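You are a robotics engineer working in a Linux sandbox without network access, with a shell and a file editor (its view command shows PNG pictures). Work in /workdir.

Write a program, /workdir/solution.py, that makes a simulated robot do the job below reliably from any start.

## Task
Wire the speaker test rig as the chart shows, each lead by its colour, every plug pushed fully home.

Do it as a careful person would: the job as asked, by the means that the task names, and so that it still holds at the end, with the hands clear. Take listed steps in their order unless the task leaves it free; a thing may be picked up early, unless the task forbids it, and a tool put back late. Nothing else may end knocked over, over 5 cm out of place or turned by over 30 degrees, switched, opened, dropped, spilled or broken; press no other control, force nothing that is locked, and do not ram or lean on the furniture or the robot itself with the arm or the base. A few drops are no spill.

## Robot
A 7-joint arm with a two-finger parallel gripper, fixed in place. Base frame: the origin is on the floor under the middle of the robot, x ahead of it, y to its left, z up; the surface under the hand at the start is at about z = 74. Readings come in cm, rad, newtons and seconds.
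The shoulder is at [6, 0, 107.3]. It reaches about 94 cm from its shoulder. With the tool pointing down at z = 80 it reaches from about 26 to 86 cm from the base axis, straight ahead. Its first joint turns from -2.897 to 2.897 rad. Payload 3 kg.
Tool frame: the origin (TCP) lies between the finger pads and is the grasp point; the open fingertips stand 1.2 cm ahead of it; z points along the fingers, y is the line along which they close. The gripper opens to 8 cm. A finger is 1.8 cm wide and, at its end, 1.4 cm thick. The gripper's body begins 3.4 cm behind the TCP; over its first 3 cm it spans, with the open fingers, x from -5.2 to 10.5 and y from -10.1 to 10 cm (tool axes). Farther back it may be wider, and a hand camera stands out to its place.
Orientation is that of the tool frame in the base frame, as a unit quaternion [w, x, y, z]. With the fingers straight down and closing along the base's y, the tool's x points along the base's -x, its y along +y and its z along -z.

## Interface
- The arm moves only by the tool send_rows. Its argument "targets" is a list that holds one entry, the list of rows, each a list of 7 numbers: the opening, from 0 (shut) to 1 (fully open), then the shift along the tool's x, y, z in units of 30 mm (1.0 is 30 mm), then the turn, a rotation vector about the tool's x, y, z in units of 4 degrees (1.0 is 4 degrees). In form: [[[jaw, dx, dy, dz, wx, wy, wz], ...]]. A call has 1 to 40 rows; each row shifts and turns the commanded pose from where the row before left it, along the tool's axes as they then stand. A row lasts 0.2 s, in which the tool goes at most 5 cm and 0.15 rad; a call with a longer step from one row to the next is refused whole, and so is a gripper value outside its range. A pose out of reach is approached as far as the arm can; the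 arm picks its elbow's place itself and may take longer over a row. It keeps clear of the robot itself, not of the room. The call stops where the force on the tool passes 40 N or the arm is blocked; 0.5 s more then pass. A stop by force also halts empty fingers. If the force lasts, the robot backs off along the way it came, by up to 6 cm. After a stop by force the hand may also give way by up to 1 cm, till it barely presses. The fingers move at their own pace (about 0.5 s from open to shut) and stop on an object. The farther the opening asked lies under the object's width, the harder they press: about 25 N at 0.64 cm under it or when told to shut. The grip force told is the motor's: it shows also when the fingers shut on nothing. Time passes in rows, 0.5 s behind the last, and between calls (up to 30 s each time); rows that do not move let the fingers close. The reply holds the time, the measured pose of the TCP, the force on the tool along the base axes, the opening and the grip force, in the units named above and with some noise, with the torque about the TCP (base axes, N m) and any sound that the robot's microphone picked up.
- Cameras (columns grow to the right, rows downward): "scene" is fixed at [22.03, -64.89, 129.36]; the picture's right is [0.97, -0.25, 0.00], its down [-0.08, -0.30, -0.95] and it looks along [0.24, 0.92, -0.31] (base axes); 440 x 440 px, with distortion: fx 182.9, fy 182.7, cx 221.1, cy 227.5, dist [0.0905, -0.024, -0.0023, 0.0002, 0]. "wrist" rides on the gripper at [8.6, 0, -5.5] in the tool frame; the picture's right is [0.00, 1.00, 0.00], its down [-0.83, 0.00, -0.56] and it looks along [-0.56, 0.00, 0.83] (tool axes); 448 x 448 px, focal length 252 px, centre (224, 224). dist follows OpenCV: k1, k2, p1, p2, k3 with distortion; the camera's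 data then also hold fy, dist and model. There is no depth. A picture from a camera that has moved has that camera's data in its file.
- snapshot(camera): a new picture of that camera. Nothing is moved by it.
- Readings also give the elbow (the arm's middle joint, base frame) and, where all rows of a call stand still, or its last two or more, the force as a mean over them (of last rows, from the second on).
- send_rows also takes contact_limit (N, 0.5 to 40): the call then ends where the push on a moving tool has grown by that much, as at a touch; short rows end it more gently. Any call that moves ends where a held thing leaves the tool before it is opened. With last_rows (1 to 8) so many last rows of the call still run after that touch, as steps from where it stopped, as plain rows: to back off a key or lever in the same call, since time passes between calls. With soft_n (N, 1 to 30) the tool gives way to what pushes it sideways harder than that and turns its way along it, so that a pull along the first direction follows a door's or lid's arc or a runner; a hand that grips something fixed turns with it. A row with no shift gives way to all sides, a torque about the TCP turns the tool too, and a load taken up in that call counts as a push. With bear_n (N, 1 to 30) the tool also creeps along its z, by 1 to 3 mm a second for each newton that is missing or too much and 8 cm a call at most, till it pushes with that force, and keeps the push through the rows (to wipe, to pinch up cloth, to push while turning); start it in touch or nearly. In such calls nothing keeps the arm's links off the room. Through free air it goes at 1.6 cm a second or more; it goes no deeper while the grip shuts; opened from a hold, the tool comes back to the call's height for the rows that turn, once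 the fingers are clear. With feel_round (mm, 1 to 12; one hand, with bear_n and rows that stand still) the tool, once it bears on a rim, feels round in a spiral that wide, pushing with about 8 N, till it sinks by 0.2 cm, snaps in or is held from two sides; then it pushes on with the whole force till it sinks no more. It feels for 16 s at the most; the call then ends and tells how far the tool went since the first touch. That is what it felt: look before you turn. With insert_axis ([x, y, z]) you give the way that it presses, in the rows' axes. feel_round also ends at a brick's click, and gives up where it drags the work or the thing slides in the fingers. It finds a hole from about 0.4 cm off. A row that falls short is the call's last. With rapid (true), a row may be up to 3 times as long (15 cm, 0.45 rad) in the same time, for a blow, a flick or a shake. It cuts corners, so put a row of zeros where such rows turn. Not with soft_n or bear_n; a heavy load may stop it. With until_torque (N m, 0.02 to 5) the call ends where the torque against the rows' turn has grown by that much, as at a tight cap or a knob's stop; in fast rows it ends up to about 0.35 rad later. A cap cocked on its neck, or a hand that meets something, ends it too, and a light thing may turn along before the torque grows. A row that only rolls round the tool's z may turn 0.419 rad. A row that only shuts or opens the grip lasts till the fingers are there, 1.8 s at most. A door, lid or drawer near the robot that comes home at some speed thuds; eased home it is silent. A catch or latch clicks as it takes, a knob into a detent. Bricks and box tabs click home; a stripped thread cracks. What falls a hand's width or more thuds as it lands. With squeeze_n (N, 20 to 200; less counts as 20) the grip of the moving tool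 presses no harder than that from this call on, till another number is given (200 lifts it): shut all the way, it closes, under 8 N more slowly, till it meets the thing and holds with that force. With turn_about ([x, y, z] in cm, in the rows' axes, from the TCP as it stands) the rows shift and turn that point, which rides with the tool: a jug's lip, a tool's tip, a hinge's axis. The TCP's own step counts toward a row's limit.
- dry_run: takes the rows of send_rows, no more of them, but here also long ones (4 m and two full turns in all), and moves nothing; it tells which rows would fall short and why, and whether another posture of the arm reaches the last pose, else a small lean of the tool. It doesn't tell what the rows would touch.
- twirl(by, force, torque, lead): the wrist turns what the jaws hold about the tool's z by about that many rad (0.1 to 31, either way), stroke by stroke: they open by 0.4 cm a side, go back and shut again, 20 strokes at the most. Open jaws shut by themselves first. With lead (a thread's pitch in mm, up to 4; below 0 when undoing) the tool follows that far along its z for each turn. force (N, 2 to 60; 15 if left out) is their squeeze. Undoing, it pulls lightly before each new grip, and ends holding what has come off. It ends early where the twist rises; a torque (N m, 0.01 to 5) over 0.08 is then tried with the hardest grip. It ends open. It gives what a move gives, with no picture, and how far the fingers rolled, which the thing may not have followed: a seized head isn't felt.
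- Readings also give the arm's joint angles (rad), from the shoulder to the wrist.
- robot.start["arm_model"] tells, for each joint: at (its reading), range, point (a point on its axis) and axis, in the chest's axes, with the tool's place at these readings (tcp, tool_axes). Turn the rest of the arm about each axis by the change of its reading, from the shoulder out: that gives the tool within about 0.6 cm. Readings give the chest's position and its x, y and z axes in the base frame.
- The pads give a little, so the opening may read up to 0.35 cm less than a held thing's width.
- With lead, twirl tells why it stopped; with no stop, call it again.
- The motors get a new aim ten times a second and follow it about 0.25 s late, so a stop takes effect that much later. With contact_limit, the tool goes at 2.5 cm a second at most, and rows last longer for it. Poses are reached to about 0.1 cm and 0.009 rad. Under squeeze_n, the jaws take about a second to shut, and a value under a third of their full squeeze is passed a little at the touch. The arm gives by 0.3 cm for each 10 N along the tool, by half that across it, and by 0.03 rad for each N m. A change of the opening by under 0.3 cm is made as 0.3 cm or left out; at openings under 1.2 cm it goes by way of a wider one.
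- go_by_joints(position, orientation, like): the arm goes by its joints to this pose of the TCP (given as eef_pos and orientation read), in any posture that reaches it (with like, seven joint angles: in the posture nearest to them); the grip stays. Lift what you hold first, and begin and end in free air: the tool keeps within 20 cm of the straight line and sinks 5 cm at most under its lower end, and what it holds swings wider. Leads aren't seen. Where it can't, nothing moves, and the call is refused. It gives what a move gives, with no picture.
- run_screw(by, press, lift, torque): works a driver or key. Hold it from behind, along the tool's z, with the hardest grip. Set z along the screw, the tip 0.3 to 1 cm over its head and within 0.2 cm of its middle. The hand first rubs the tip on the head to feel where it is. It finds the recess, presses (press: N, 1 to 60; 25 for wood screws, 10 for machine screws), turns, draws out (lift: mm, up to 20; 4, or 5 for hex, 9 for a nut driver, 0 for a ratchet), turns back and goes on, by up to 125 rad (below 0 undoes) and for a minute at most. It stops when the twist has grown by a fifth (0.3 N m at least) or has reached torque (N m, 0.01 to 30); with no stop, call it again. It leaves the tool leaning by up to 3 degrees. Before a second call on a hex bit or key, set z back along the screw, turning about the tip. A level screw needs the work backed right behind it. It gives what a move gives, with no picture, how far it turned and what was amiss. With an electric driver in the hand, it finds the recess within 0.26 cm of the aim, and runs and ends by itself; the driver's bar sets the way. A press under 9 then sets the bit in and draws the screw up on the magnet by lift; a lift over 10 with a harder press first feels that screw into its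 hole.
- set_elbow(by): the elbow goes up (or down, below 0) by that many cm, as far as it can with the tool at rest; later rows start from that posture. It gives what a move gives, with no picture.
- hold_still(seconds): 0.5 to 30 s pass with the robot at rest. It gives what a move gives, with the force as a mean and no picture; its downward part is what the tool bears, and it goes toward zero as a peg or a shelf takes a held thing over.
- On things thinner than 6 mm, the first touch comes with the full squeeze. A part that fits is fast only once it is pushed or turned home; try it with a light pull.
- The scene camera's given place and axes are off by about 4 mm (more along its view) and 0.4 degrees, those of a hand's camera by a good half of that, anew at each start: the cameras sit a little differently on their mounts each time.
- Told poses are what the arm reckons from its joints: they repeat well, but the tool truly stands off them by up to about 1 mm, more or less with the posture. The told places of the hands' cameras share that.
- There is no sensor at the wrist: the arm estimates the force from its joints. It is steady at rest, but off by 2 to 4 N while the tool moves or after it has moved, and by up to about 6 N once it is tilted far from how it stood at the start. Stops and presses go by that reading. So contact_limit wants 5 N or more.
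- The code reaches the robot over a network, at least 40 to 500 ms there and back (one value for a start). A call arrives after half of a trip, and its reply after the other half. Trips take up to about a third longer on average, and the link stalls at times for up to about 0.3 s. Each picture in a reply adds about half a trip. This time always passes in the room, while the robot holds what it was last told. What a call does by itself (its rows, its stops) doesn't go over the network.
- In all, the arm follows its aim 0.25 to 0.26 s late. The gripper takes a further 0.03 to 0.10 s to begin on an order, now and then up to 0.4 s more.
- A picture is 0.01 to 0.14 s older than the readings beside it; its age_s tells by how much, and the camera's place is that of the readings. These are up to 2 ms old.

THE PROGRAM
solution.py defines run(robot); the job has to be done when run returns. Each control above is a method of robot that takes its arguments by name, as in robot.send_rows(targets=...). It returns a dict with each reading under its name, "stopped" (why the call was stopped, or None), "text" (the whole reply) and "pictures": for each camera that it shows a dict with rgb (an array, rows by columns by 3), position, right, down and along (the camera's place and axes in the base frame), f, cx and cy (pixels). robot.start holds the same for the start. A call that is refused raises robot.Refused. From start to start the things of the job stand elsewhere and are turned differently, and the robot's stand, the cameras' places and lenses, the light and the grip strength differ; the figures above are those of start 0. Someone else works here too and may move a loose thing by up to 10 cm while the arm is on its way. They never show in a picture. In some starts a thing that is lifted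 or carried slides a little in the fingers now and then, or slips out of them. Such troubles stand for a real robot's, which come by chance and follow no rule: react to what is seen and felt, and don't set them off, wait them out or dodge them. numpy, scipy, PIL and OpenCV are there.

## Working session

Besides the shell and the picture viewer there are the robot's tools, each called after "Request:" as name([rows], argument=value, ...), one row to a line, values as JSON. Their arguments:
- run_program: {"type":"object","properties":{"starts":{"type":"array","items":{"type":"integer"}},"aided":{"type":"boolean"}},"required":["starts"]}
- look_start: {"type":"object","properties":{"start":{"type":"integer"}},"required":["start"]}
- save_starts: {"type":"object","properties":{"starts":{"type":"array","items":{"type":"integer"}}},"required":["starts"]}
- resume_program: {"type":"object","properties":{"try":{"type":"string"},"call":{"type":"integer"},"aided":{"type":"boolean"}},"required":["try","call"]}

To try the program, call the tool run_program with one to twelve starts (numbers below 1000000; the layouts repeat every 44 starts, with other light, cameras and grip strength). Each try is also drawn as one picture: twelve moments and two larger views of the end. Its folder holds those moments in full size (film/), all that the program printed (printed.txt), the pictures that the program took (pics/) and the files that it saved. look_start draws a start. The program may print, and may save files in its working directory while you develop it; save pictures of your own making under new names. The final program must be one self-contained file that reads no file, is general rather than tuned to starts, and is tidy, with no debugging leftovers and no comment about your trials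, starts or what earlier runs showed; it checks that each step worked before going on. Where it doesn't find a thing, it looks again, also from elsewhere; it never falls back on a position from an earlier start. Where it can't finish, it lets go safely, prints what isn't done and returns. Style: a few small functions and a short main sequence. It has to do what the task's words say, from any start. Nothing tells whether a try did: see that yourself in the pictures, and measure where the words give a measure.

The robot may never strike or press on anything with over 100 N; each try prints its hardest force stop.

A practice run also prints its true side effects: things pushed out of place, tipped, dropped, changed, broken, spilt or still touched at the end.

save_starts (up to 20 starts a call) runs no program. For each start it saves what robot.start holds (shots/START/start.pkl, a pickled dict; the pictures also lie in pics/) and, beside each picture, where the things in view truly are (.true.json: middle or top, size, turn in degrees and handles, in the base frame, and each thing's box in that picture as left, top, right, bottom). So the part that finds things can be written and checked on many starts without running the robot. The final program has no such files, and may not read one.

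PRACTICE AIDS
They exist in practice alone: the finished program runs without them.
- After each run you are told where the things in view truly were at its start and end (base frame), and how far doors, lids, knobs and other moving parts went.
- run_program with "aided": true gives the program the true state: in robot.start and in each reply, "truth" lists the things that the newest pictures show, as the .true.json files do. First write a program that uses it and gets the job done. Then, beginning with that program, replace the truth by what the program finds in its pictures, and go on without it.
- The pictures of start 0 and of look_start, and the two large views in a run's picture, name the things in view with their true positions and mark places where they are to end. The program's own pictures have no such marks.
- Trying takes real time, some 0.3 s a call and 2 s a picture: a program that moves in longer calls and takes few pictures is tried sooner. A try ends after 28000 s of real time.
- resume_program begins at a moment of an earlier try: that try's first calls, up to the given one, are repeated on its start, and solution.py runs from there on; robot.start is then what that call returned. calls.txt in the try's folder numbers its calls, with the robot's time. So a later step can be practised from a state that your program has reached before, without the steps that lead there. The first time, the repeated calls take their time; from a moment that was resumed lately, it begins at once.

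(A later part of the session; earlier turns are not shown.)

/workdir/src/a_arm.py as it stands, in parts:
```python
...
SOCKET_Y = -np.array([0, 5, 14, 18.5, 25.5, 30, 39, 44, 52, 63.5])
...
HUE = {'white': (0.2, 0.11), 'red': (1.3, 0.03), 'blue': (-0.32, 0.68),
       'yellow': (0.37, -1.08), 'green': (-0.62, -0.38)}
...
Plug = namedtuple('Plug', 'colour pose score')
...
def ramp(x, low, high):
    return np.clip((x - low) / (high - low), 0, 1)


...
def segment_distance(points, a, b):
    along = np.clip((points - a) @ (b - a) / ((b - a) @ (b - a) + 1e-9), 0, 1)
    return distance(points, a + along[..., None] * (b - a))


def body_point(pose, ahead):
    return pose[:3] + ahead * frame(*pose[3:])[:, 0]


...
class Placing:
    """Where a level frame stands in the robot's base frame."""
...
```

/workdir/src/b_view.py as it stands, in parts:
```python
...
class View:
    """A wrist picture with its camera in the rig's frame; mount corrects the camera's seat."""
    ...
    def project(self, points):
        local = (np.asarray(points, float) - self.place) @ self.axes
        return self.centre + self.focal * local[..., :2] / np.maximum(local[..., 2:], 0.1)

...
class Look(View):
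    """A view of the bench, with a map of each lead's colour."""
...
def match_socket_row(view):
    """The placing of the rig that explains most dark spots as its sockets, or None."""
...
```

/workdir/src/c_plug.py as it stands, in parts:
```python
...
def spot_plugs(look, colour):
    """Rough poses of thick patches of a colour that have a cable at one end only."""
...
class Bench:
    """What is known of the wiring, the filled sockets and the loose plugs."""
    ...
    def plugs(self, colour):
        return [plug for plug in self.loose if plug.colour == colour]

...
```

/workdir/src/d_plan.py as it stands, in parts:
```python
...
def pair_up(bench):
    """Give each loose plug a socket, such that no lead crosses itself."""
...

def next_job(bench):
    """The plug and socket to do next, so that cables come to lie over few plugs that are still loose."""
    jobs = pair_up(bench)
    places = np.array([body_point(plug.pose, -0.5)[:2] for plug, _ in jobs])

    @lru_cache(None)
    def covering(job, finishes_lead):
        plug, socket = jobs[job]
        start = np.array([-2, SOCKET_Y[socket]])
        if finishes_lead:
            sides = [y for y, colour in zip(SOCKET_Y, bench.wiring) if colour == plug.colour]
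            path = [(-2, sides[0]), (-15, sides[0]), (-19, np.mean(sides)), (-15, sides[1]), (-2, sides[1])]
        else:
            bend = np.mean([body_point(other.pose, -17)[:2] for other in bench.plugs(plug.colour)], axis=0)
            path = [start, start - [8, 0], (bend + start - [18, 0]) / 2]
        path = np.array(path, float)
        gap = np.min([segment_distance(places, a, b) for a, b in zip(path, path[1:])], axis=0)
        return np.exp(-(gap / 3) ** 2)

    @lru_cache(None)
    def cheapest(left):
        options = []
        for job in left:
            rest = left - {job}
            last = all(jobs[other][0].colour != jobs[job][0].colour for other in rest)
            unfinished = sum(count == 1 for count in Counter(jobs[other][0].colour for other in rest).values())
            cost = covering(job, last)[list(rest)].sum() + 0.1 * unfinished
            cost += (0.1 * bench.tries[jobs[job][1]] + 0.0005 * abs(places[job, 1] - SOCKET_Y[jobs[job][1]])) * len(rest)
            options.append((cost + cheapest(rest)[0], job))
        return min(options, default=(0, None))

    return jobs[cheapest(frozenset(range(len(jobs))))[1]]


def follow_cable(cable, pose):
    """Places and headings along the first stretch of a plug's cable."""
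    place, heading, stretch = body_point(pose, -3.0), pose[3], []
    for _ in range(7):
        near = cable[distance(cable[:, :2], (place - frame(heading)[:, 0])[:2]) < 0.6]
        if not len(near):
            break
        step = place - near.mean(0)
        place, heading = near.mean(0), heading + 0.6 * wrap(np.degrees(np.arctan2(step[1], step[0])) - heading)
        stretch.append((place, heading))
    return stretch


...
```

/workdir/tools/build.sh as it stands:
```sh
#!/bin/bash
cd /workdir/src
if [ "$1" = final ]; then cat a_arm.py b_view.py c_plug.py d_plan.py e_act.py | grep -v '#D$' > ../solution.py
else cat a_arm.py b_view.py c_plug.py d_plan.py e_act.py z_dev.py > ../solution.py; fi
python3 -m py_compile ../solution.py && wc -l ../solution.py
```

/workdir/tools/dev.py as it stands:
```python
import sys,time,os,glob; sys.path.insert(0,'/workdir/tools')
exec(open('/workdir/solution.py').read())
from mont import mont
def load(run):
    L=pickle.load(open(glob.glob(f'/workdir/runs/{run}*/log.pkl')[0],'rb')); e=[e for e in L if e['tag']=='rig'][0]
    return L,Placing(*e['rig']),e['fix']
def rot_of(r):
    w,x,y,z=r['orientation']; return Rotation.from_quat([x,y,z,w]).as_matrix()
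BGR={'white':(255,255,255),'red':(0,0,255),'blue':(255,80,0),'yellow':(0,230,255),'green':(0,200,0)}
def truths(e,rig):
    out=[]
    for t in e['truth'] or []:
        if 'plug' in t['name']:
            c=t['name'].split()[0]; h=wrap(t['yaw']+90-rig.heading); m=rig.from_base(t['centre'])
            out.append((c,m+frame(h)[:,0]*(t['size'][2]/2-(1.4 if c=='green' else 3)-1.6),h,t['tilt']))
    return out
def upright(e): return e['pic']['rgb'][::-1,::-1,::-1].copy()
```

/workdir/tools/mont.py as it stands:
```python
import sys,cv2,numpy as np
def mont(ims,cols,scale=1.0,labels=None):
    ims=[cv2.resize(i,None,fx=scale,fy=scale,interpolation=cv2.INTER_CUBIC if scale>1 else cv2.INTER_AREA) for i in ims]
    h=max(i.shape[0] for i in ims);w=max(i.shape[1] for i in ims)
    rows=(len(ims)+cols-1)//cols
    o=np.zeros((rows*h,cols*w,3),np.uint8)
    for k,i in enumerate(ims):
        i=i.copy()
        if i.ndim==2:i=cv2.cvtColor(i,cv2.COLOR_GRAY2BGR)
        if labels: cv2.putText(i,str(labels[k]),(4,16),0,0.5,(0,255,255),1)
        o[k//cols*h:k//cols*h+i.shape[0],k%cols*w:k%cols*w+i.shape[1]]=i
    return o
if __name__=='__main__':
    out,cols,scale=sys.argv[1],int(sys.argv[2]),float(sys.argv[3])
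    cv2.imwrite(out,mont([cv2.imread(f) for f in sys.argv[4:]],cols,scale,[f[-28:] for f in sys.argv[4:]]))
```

View /workdir/v/a.png

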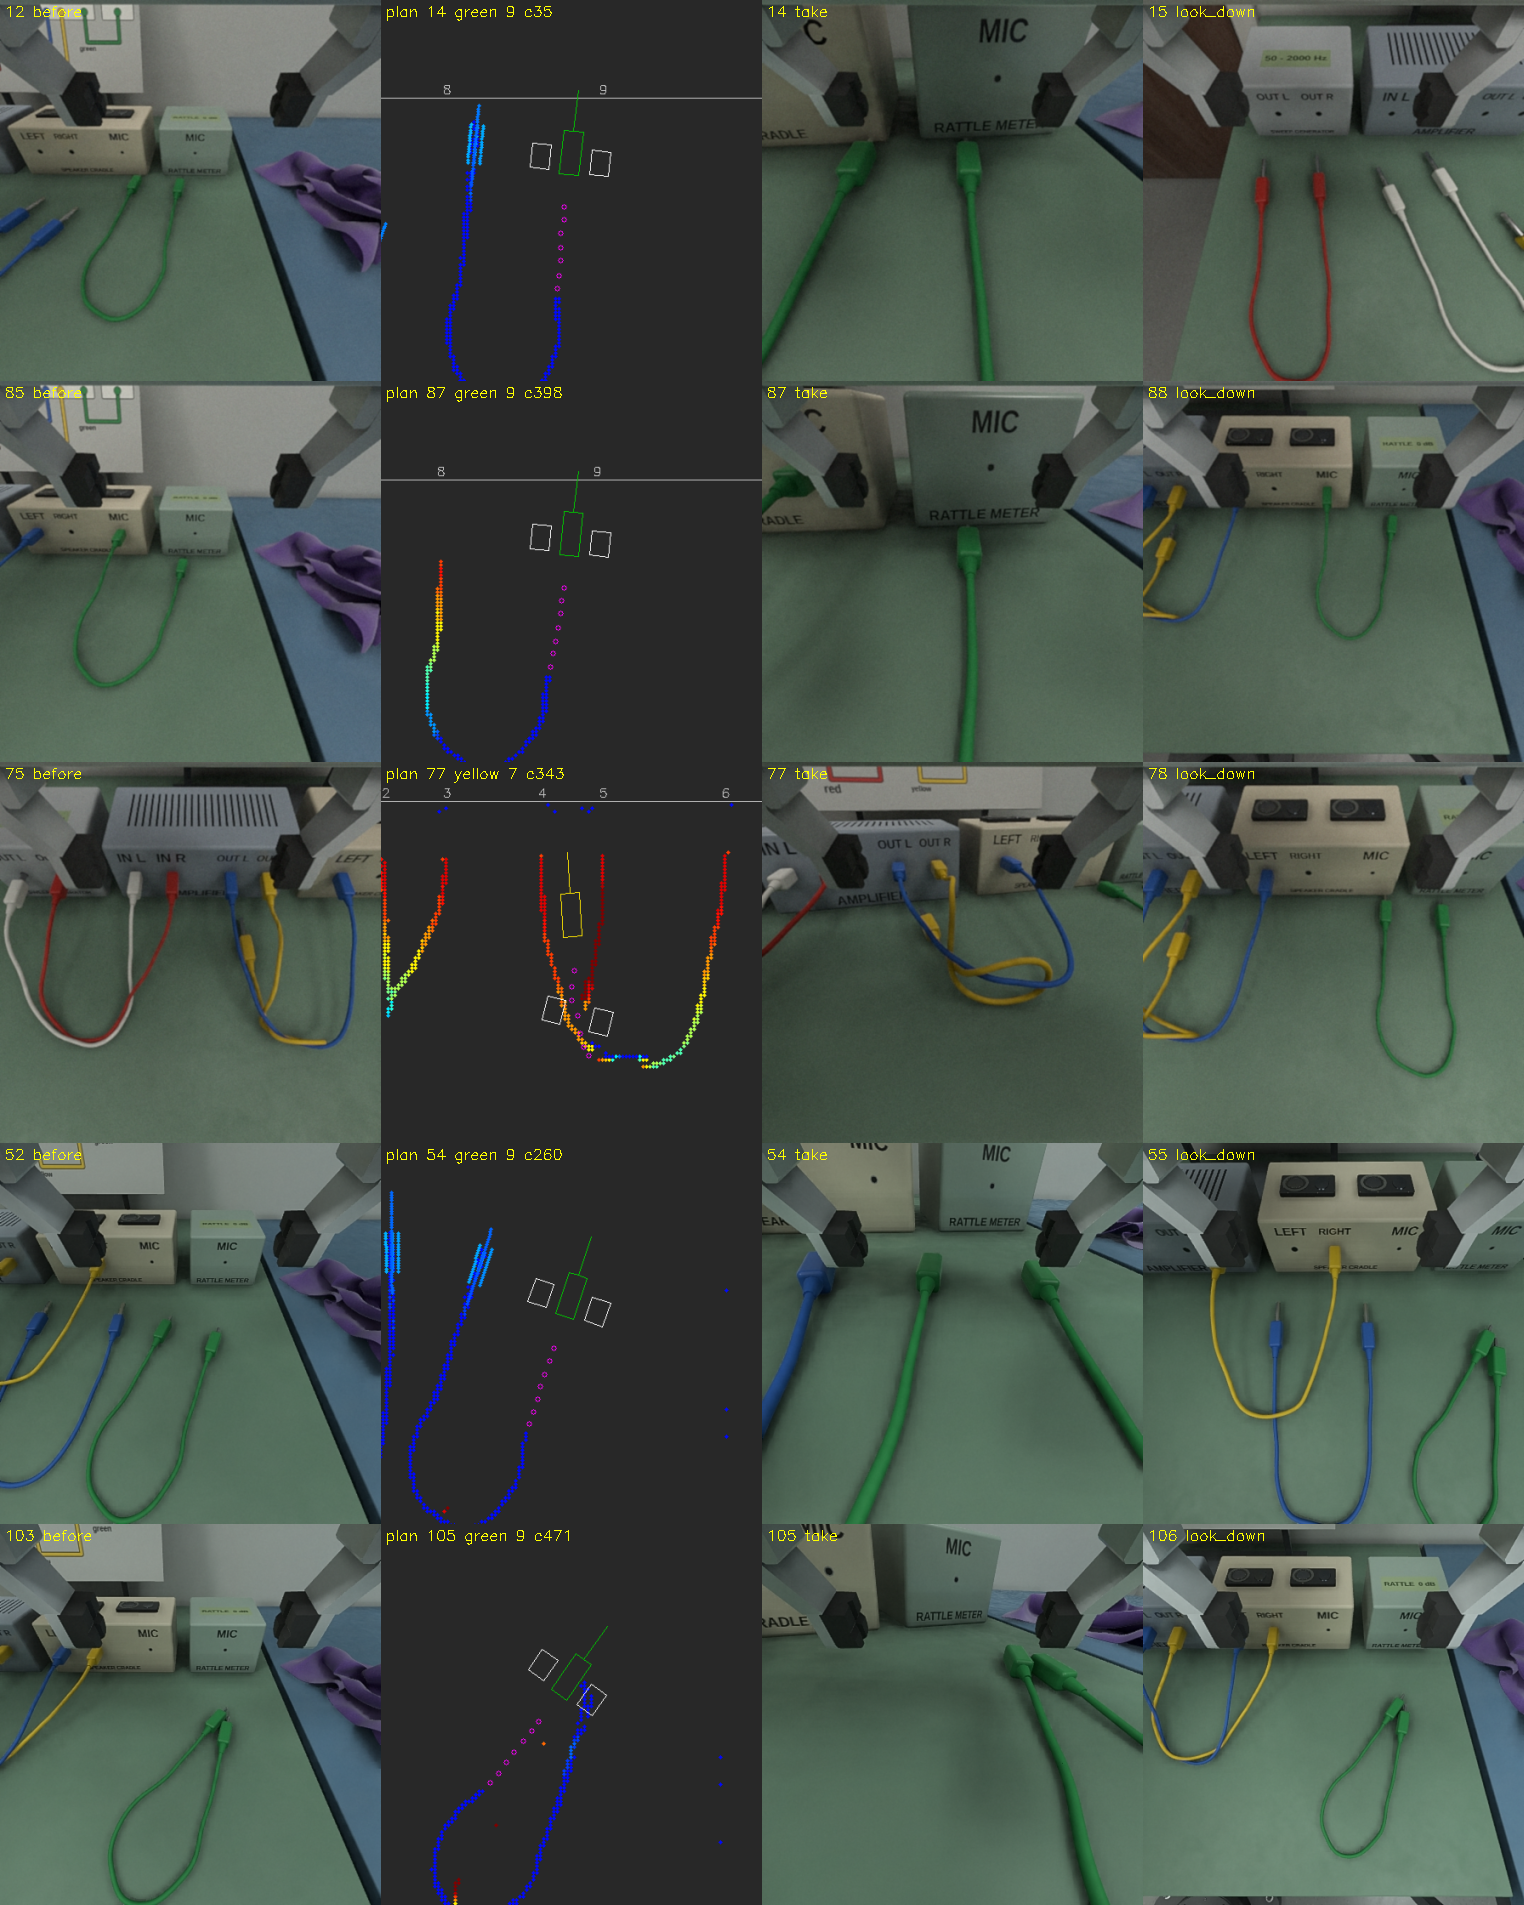

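```bash
cd /workdir; sed -i '2i import os\nif os.path.exists("/workdir/v/a.png"): os.remove("/workdir/v/a.png")' tools/show.py; python3 tools/show.py 011_start36 84 92 && echo ok
```

```text
ok
```

View /workdir/v/a.png

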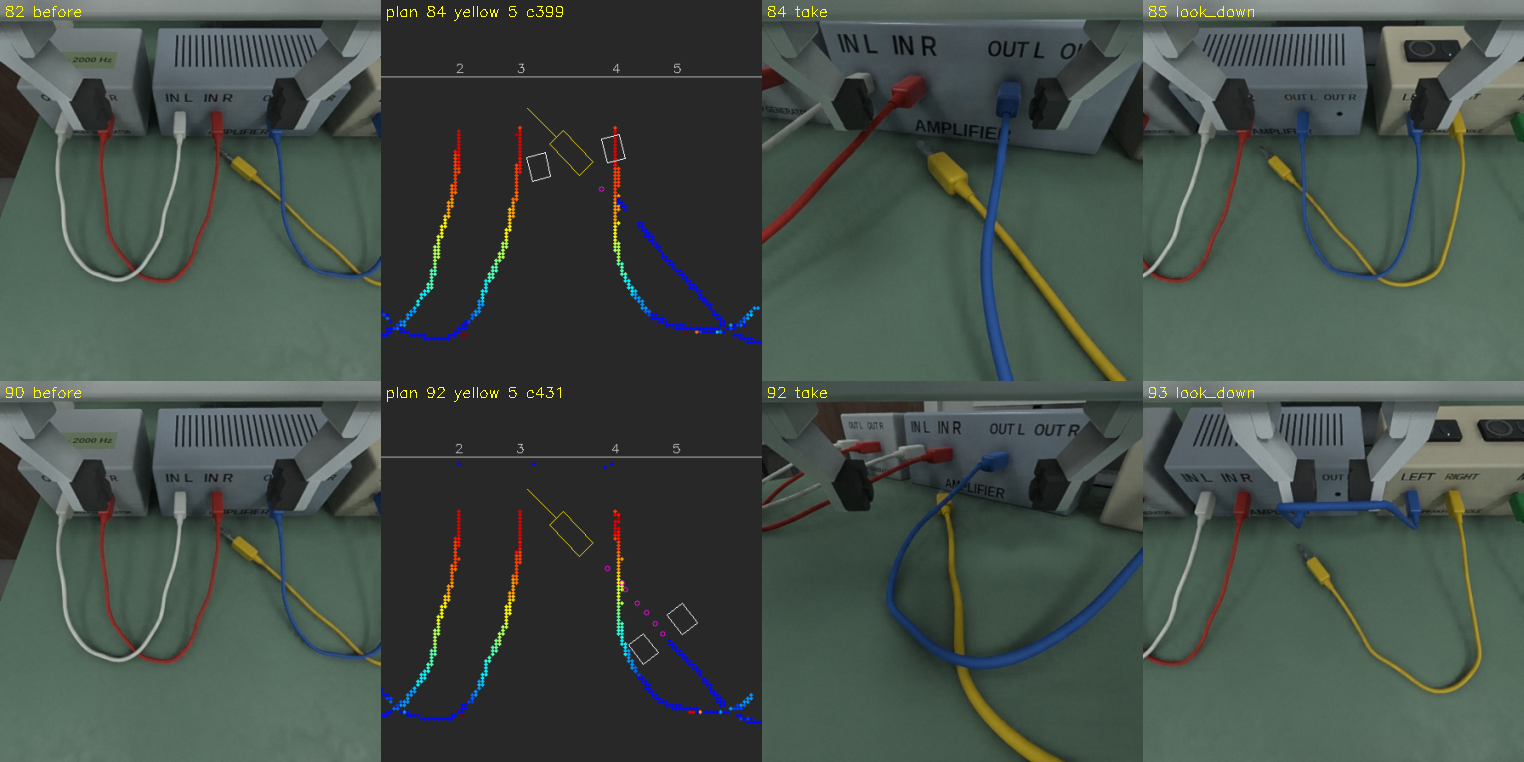

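```bash
cd /workdir; ls shots/0 shots/0/pics; python3 - <<'E'
import json,glob
f=glob.glob('/workdir/shots/0/pics/*scene*.true.json')[0]
d=json.load(open(f)); 
print(type(d)); 
for t in (d if isinstance(d,list) else d['things'])[:60]: print({k:v for k,v in t.items() if k!='box'}) if 'white' in t['name'] or 'plug' not in t['name'] and 'lead' not in t['name'] else None
E
```

```text
shots/0:
pics
start.pkl

shots/0/pics:
000_scene.json
000_scene.png
000_scene.true.json
000_wrist.json
000_wrist.png
000_wrist.true.json
<class 'dict'>
{'name': 'white lead', 'centre': [39.8, 27.5, 74.3], 'corners': [[33.6, 25.0, 74.2], [36.6, 21.3, 74.2], [48.5, 31.3, 74.7], [43.8, 36.0, 74.7]], 'top_z': 74.7}
{'name': 'white plug', 'centre': [51.1, 33.7, 74.7], 'size': [1.4, 1.4, 7.6], 'yaw': -48.0, 'tilt': 90, 'foot_top_z': [74.0, 75.4]}
```

```bash
cd /workdir; cat > /tmp/a.py <<'E'
exec(open('tools/dev.py').read())
import json
W=['white','red','white','red','blue','yellow','blue','yellow','green','green']
out={}
for s in range(44):
    st=pickle.load(open(f'shots/{s}/start.pkl','rb'))
    rig=match_socket_row(View(st['pictures']['wrist'],np.zeros(6),Placing()))
    if rig is None: print(s,'no rig'); continue
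    T=[]
    for cam in('scene','wrist'):
        for t in json.load(open(f'shots/{s}/pics/000_{cam}.true.json'))['things']:
            if not any(t['name']==u['name'] and t['centre']==u['centre'] for u in T): T.append(t)
    P=truths(dict(truth=T),rig); out[s]=P
    line=''
    for c in HUE:
        p=sorted([q for q in P if q[0]==c],key=lambda q:-q[1][1]); sy=np.mean([SOCKET_Y[i] for i in range(10) if W[i]==c])
        line+=f" {c[0]} D{np.mean([q[1][1] for q in p])-sy:4.0f} x{np.mean([q[1][0] for q in p]):4.0f} h{np.mean([q[2] for q in p]):4.0f}|" if p else ' none'
    print('%2d'%s,'%3.0f'%rig.heading,line)
pickle.dump(out,open('/tmp/layouts.pkl','wb'))
E
python3 /tmp/a.py 2>&1 | tail -46
```

```text
 0  45  w D -11 x  -5 h  -3| none b D -13 x  -7 h   9| y D   8 x -10 h -18| g D   0 x  -4 h -30|
1 no rig
 2  45  w D -10 x -12 h -14| r D   6 x -13 h  -9| b D -16 x  -8 h -17| y D   7 x -11 h -32| g D  -3 x  -6 h -24|
 3  45  w D -13 x  -6 h   2| r D  -4 x -18 h   1| b D -12 x -12 h -27| y D   6 x -12 h  24| g D   1 x -16 h  14|
 4  45  w D  -8 x -11 h   4| r D  11 x  -6 h  -9| b D -11 x -18 h   6| y D   6 x -13 h  -6| g D  -2 x -12 h  13|
5 no rig
 6  45  w D -11 x  -6 h -30| r D   9 x -13 h -10| b D -12 x -18 h -25| y D   3 x  -6 h  -0| g D   0 x -23 h -16|
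7 no rig
 8  45  w D -11 x -11 h   8| r D   7 x -10 h -17| b D  -3 x -20 h  10| y D  -1 x  -9 h  13| g D  -6 x  -8 h   5|
 9  -1  w D -14 x  -6 h  26| r D   8 x -11 h -11| b D -12 x -17 h  22| y D   2 x  -7 h  21| g D  11 x  -6 h  12|
10 no rig
11 no rig
12 no rig
13   0  w D -11 x  -8 h -36| r D  -2 x -21 h   5| b D -12 x -10 h  -0| y D   6 x -14 h -26| g D   3 x -11 h -18|
14   0  w D -12 x -11 h   5| r D  13 x  -5 h   4| b D -15 x  -7 h   2| y D   5 x  -5 h   4| g D   8 x -16 h  14|
15 no rig
16  45  w D  -9 x  -7 h -33| r D   5 x -17 h -30| b D -15 x -14 h -24| y D   6 x -16 h  23| g D  -3 x -11 h  19|
17 no rig
18  44  w D -14 x  -9 h  14| r D   4 x -11 h  24| b D -13 x -13 h -15| y D   5 x  -8 h   9| g D  -0 x -15 h   9|
19  46  w D -10 x -11 h -23| r D  11 x -12 h -16| b D -10 x -15 h -10| y D   5 x  -9 h  -3| g D  -2 x -12 h -38|
20  45  w D -13 x  -8 h -28| r D   6 x -17 h -12| b D -12 x -12 h  -1| y D   5 x -12 h  -9| g D  -6 x -11 h -22|
21   0  w D -12 x  -5 h  -7| r D   5 x  -6 h -11| b D -13 x -18 h -30| y D   5 x -13 h  14| none
22 no rig
23  -1  w D  -8 x -11 h  -2| r D  10 x  -8 h   2| b D -13 x  -9 h -14| y D   5 x  -8 h  23| g D  -5 x -14 h  20|
24   0  w D -22 x -10 h  -6| r D   4 x  -8 h  -5| b D -13 x -16 h  23| y D   5 x  -9 h  -0| g D  -1 x -10 h -22|
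25   0  w D -10 x -13 h -34| r D   7 x -10 h  -8| b D -12 x -13 h -28| y D   7 x -13 h -14| g D   0 x  -8 h -18|
26  -0  w D -10 x  -9 h  20| r D  10 x  -9 h   5| b D -11 x -12 h -20| y D   5 x -14 h  25| g D   0 x  -4 h  -6|
27  45  w D -14 x -12 h  39| r D  -1 x  -7 h  28| b D -13 x -15 h -19| y D   3 x -13 h -11| g D  -7 x -10 h  29|
28  45  w D  -8 x -12 h -29| r D  11 x -11 h  -9| b D  -3 x -10 h   2| y D   6 x  -7 h   3| none
29 no rig
30  45  w D  -9 x  -5 h  -2| r D   9 x  -7 h  -7| b D -15 x -12 h -31| y D   6 x -12 h  17| g D  -5 x -15 h -12|
31  45  w D -11 x -15 h -12| r D   5 x -18 h  -1| b D -11 x -15 h  22| y D   5 x -10 h   9| g D   6 x  -5 h -32|
32  45  w D  -9 x  -8 h  -7| r D  11 x  -6 h   9| b D  -4 x -21 h -17| y D  -2 x  -7 h  25| g D  -0 x  -6 h  -1|
33   0  w D -12 x  -7 h  39| r D  12 x  -6 h  -2| b D -11 x -12 h -18| y D   4 x -15 h  -1| g D   0 x  -9 h  21|
34 no rig
35  45  w D  -9 x -10 h  17| r D  11 x  -6 h -13| b D -16 x  -8 h   1| y D   5 x  -9 h   9| g D   1 x -19 h  39|
36  45  w D -13 x -14 h -11| r D   7 x -18 h  17| b D -14 x  -8 h -10| y D  12 x  -5 h   3| g D  -6 x -11 h -17|
37  45  w D -11 x  -6 h  -9| r D  11 x  -7 h -13| b D -11 x -17 h  34| y D   7 x -10 h -27| g D  -0 x -10 h  -8|
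38 no rig
39 no rig
40   0  w D -13 x -11 h -25| r D   8 x  -5 h  -8| b D -16 x  -9 h -33| y D   2 x -10 h  16| g D  -5 x -12 h  34|
41  45  w D -12 x  -6 h -21| r D   7 x -13 h   4| b D -14 x -13 h  12| y D   2 x  -9 h -14| g D  -6 x -10 h   2|
42   0  w D -13 x -12 h -10| r D   5 x -15 h -27| b D -13 x  -7 h  12| y D   4 x -13 h  14| g D  -3 x  -9 h  27|
43  45  w D  -9 x  -9 h  14| r D  12 x  -5 h -14| b D -12 x -10 h   2| y D   5 x  -9 h   7| g D  -2 x  -8 h  27|
```

```bash
cd /workdir; python3 - <<'E'
import re
s=open('src/d_plan.py').read()
a=s.index('def next_job'); b=s.index('def follow_cable')
new='''def next_job(bench):
    """The plug and socket to do next, so that cables come to lie over few plugs that are still loose."""
    jobs = pair_up(bench)
    places = np.array([body_point(plug.pose, -0.5)[:2] for plug, _ in jobs])

    @lru_cache(None)
    def covering(job, finishes_lead):
        plug, socket = jobs[job]
        own, other = sorted((SOCKET_Y[s] for s in range(10) if bench.wiring[s] == plug.colour),
                            key=lambda y: y != SOCKET_Y[socket])
        bend = (own + other) / 2 if finishes_lead else np.mean([body_point(end.pose, -15)[1] for end in bench.plugs(plug.colour)])
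        path = np.array([(-2, own), (-11, own), (-19, bend), (-11, other), (-2, other)][:5 if finishes_lead else 3])
        gap = np.min([segment_distance(places, a, b) for a, b in zip(path, path[1:])], axis=0)
        cost = np.exp(-(gap / 3) ** 2) * (0.6 + 0.4 * ramp(places[:, 0], -14, -8))
        beyond = (places[:, 1] - own) * np.sign(other - own)
        return np.where([end.colour == plug.colour for end, _ in jobs], 1.5 * ramp(beyond, 7, 1), cost)

    @lru_cache(None)
    def cheapest(left):
        options = []
        for job in left:
            rest = left - {job}
            ends = Counter(jobs[other][0].colour for other in rest)
            cost = covering(job, jobs[job][0].colour not in ends)[list(rest)].sum() + 0.2 * list(ends.values()).count(1)
            cost += 0.1 * max(0, bench.tries[jobs[job][1]] - 3) * len(rest) + 0.0001 * job * len(rest)
            options.append((cost + cheapest(rest)[0], job))
        return min(options, default=(0, None))

    next_job.dbg = jobs, covering, cheapest  #D
    return jobs[cheapest(frozenset(range(len(jobs))))[1]]


'''
open('src/d_plan.py','w').write(s[:a]+new+s[b:])
E
tools/build.sh; cat > /tmp/a.py <<'E'
exec(open('tools/dev.py').read())
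W=['white','red','white','red','blue','yellow','blue','yellow','green','green']
for s,P in pickle.load(open('/tmp/layouts.pkl','rb')).items():
    if len(P)<10: continue
    b=Bench(W); b.loose=[Plug(c,np.array([*p,h,0,0]),1) for c,p,h,_ in P]
    next_job(b); jobs,cov,ch=next_job.dbg; left=frozenset(range(10)); line=''
    while left:
        j=ch(left)[1]; left=left-{j}; c=cov(j,all(jobs[o][0].colour!=jobs[j][0].colour for o in left))
        line+=f' {jobs[j][1]}'+''.join(f'({jobs[o][1]}:{c[o]:.1f})' for o in left if c[o]>0.25)
    print(s,line)
E
python3 /tmp/a.py
```

```text
990 ../solution.py
2  1(3:0.7) 3(0:0.3)(2:0.3) 0 2 7(4:0.9) 5(4:0.9) 4 6 8 9
3  1 3(0:0.6) 0 2 7(4:0.3) 5(4:0.3) 4 6 8 9
4  0(1:0.3) 2(1:0.3) 3 1 7 5(4:0.4) 4 6 8 9
6  3(2:0.5) 1(2:0.5) 0 2 5 4 7 6 8 9
8  3(0:0.7) 1(0:0.5) 0 2 4 6(7:0.5) 5 7 8 9
9  3(0:0.9) 1(0:0.9) 0 2 9 8 4 5 7 6
14  0(3:0.6) 3 2 1 5(7:0.3) 4(8:0.5) 7 6 9 8
16  1(3:0.5) 3(2:0.8) 0 2 4(7:0.6) 7 5 6 8 9
18  1 0 3 2 4(5:0.3) 7 5 6 8 9
19  3(0:0.4)(2:0.4) 1(2:0.4) 0 2 4(5:0.4) 7 5 6 8 9
20  0(3:0.5) 3 1 2 5(7:0.3) 7(4:0.5) 4 6 8 9
23  0(1:0.6) 2(1:0.6) 3 1 5(7:0.3) 4 7 6 8 9
24  3 1 0 2 7 5 4 6 8 9
25  3(0:0.6) 1(0:0.3) 0 2 7(4:0.7) 5(4:0.6) 4 6 8 9
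26  0(1:0.6) 2(1:0.6) 3 1 5(7:0.4) 7(4:0.4) 4 6 8 9
27  0 1 3 2 5 7(4:0.6) 4 6 8 9
30  3(2:0.8) 1(2:0.8) 0 2 4(5:0.6) 7 5 6 8 9
31  0 3 1 2 5(7:0.5) 7(4:0.5) 4 6 9 8
32  0(1:0.5) 2(1:0.5) 3 1 7 5 4 6 8 9
33  5 7(4:0.3) 0(3:0.3) 2(3:0.3) 3 1 4 6 8 9
36  4(7:0.5) 7 5 6 0 3 1 2 8 9
37  3(2:0.4) 1(2:0.4) 0 2 7 5 4 6 8 9
40  3(0:0.7) 1(0:0.7) 0 2 5 4 7 6 8 9
41  3(0:0.3)(2:0.3) 1(0:0.3)(2:0.3) 0 2 5 7(4:0.4) 4 6 8 9
42  1(3:0.5) 3(0:0.7) 0 2 5 7(4:0.6) 4 6 8 9
43  0(3:0.4) 2(3:0.4) 3 1 5(7:0.5) 7(4:0.3) 4 6 8 9
```

```bash
cd /workdir; cat > /tmp/a.py <<'E'
exec(open('tools/dev.py').read())
L,rig,fix=load('011_start26')
for k in (76,97,106,109,113):
    for j in (k-2,k-1):
        print(k,j,L[j]['tag'],[(p.round(1),round(h),t) for c,p,h,t in truths(L[j],rig) if c=='yellow'], [(p.pose.round(0),round(p.score,2)) for p in spot_plugs(Look(L[j]['pic'],fix,rig),'yellow')])
ims=[]
for j in (95,96,107,108):
    v=View(L[j]['pic'],fix,rig); u,w=v.project([-9,-27.8,74.7]).astype(int)
    im=cv2.copyMakeBorder(v.rgb,80,80,80,80,0)[w:w+160,u:u+160][::-1,::-1,::-1]
    ims.append(cv2.resize(im,None,fx=2.4,fy=2.4,interpolation=cv2.INTER_CUBIC))
cv2.imwrite('v/b.png',np.hstack(ims))
E
rm -f v/b.png; python3 /tmp/a.py
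```

```text
76 74 look_down [(array([ -1.5, -30.1,  78.5]), 0, 90), (array([ -6.6, -27.8,  74.8]), 175, 88)] [(array([ -8., -28.,  75., -10.,   0.,   0.]), np.float64(1.5))]
76 75 look_down [(array([ -1.5, -30.1,  78.5]), 0, 90), (array([ -6.6, -27.8,  74.8]), 175, 88)] [(array([ -8., -28.,  75.,   0.,   0.,   0.]), np.float64(1.39))]
97 95 look_down [(array([ -1.6, -30.1,  78.5]), -1, 90), (array([ -7.3, -28.7,  74.7]), 91, 87)] [(array([-10., -28.,  75., 170.,   0.,   0.]), np.float64(1.5))]
97 96 look_down [(array([ -1.6, -30.1,  78.5]), -1, 90), (array([ -7.3, -28.7,  74.7]), 91, 87)] [(array([ -8., -28.,  75.,   0.,   0.,   0.]), np.float64(1.44))]
106 104 look_down [(array([ -1.6, -30.1,  78.5]), -1, 90), (array([ -7.3, -28.7,  74.7]), 91, 87)] [(array([-10., -28.,  75., 170.,   0.,   0.]), np.float64(1.5))]
106 105 look_down [(array([ -1.6, -30.1,  78.5]), -1, 90), (array([ -7.3, -28.7,  74.7]), 91, 87)] [(array([ -8., -28.,  75.,   0.,   0.,   0.]), np.float64(1.5))]
109 107 look_down [(array([ -1.6, -30.1,  78.5]), -1, 90), (array([ -7.3, -28.7,  74.7]), 91, 87)] [(array([ -8., -28.,  75.,   0.,   0.,   0.]), np.float64(1.5))]
109 108 look_down [(array([ -1.6, -30.1,  78.5]), -1, 90), (array([ -7.3, -28.7,  74.7]), 91, 87)] [(array([-10., -28.,  75., 170.,   0.,   0.]), np.float64(1.5))]
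113 111 look_down [(array([ -1.6, -30.1,  78.5]), -1, 90), (array([ -7.3, -28.8,  74.8]), 90, 83)] [(array([ -8., -28.,  75.,   0.,   0.,   0.]), np.float64(1.43))]
113 112 look_down [(array([ -1.6, -30.1,  78.5]), -1, 90), (array([ -7.3, -28.8,  74.8]), 90, 83)] [(array([ -9., -28.,  75., 170.,   0.,   0.]), np.float64(1.47))]
```

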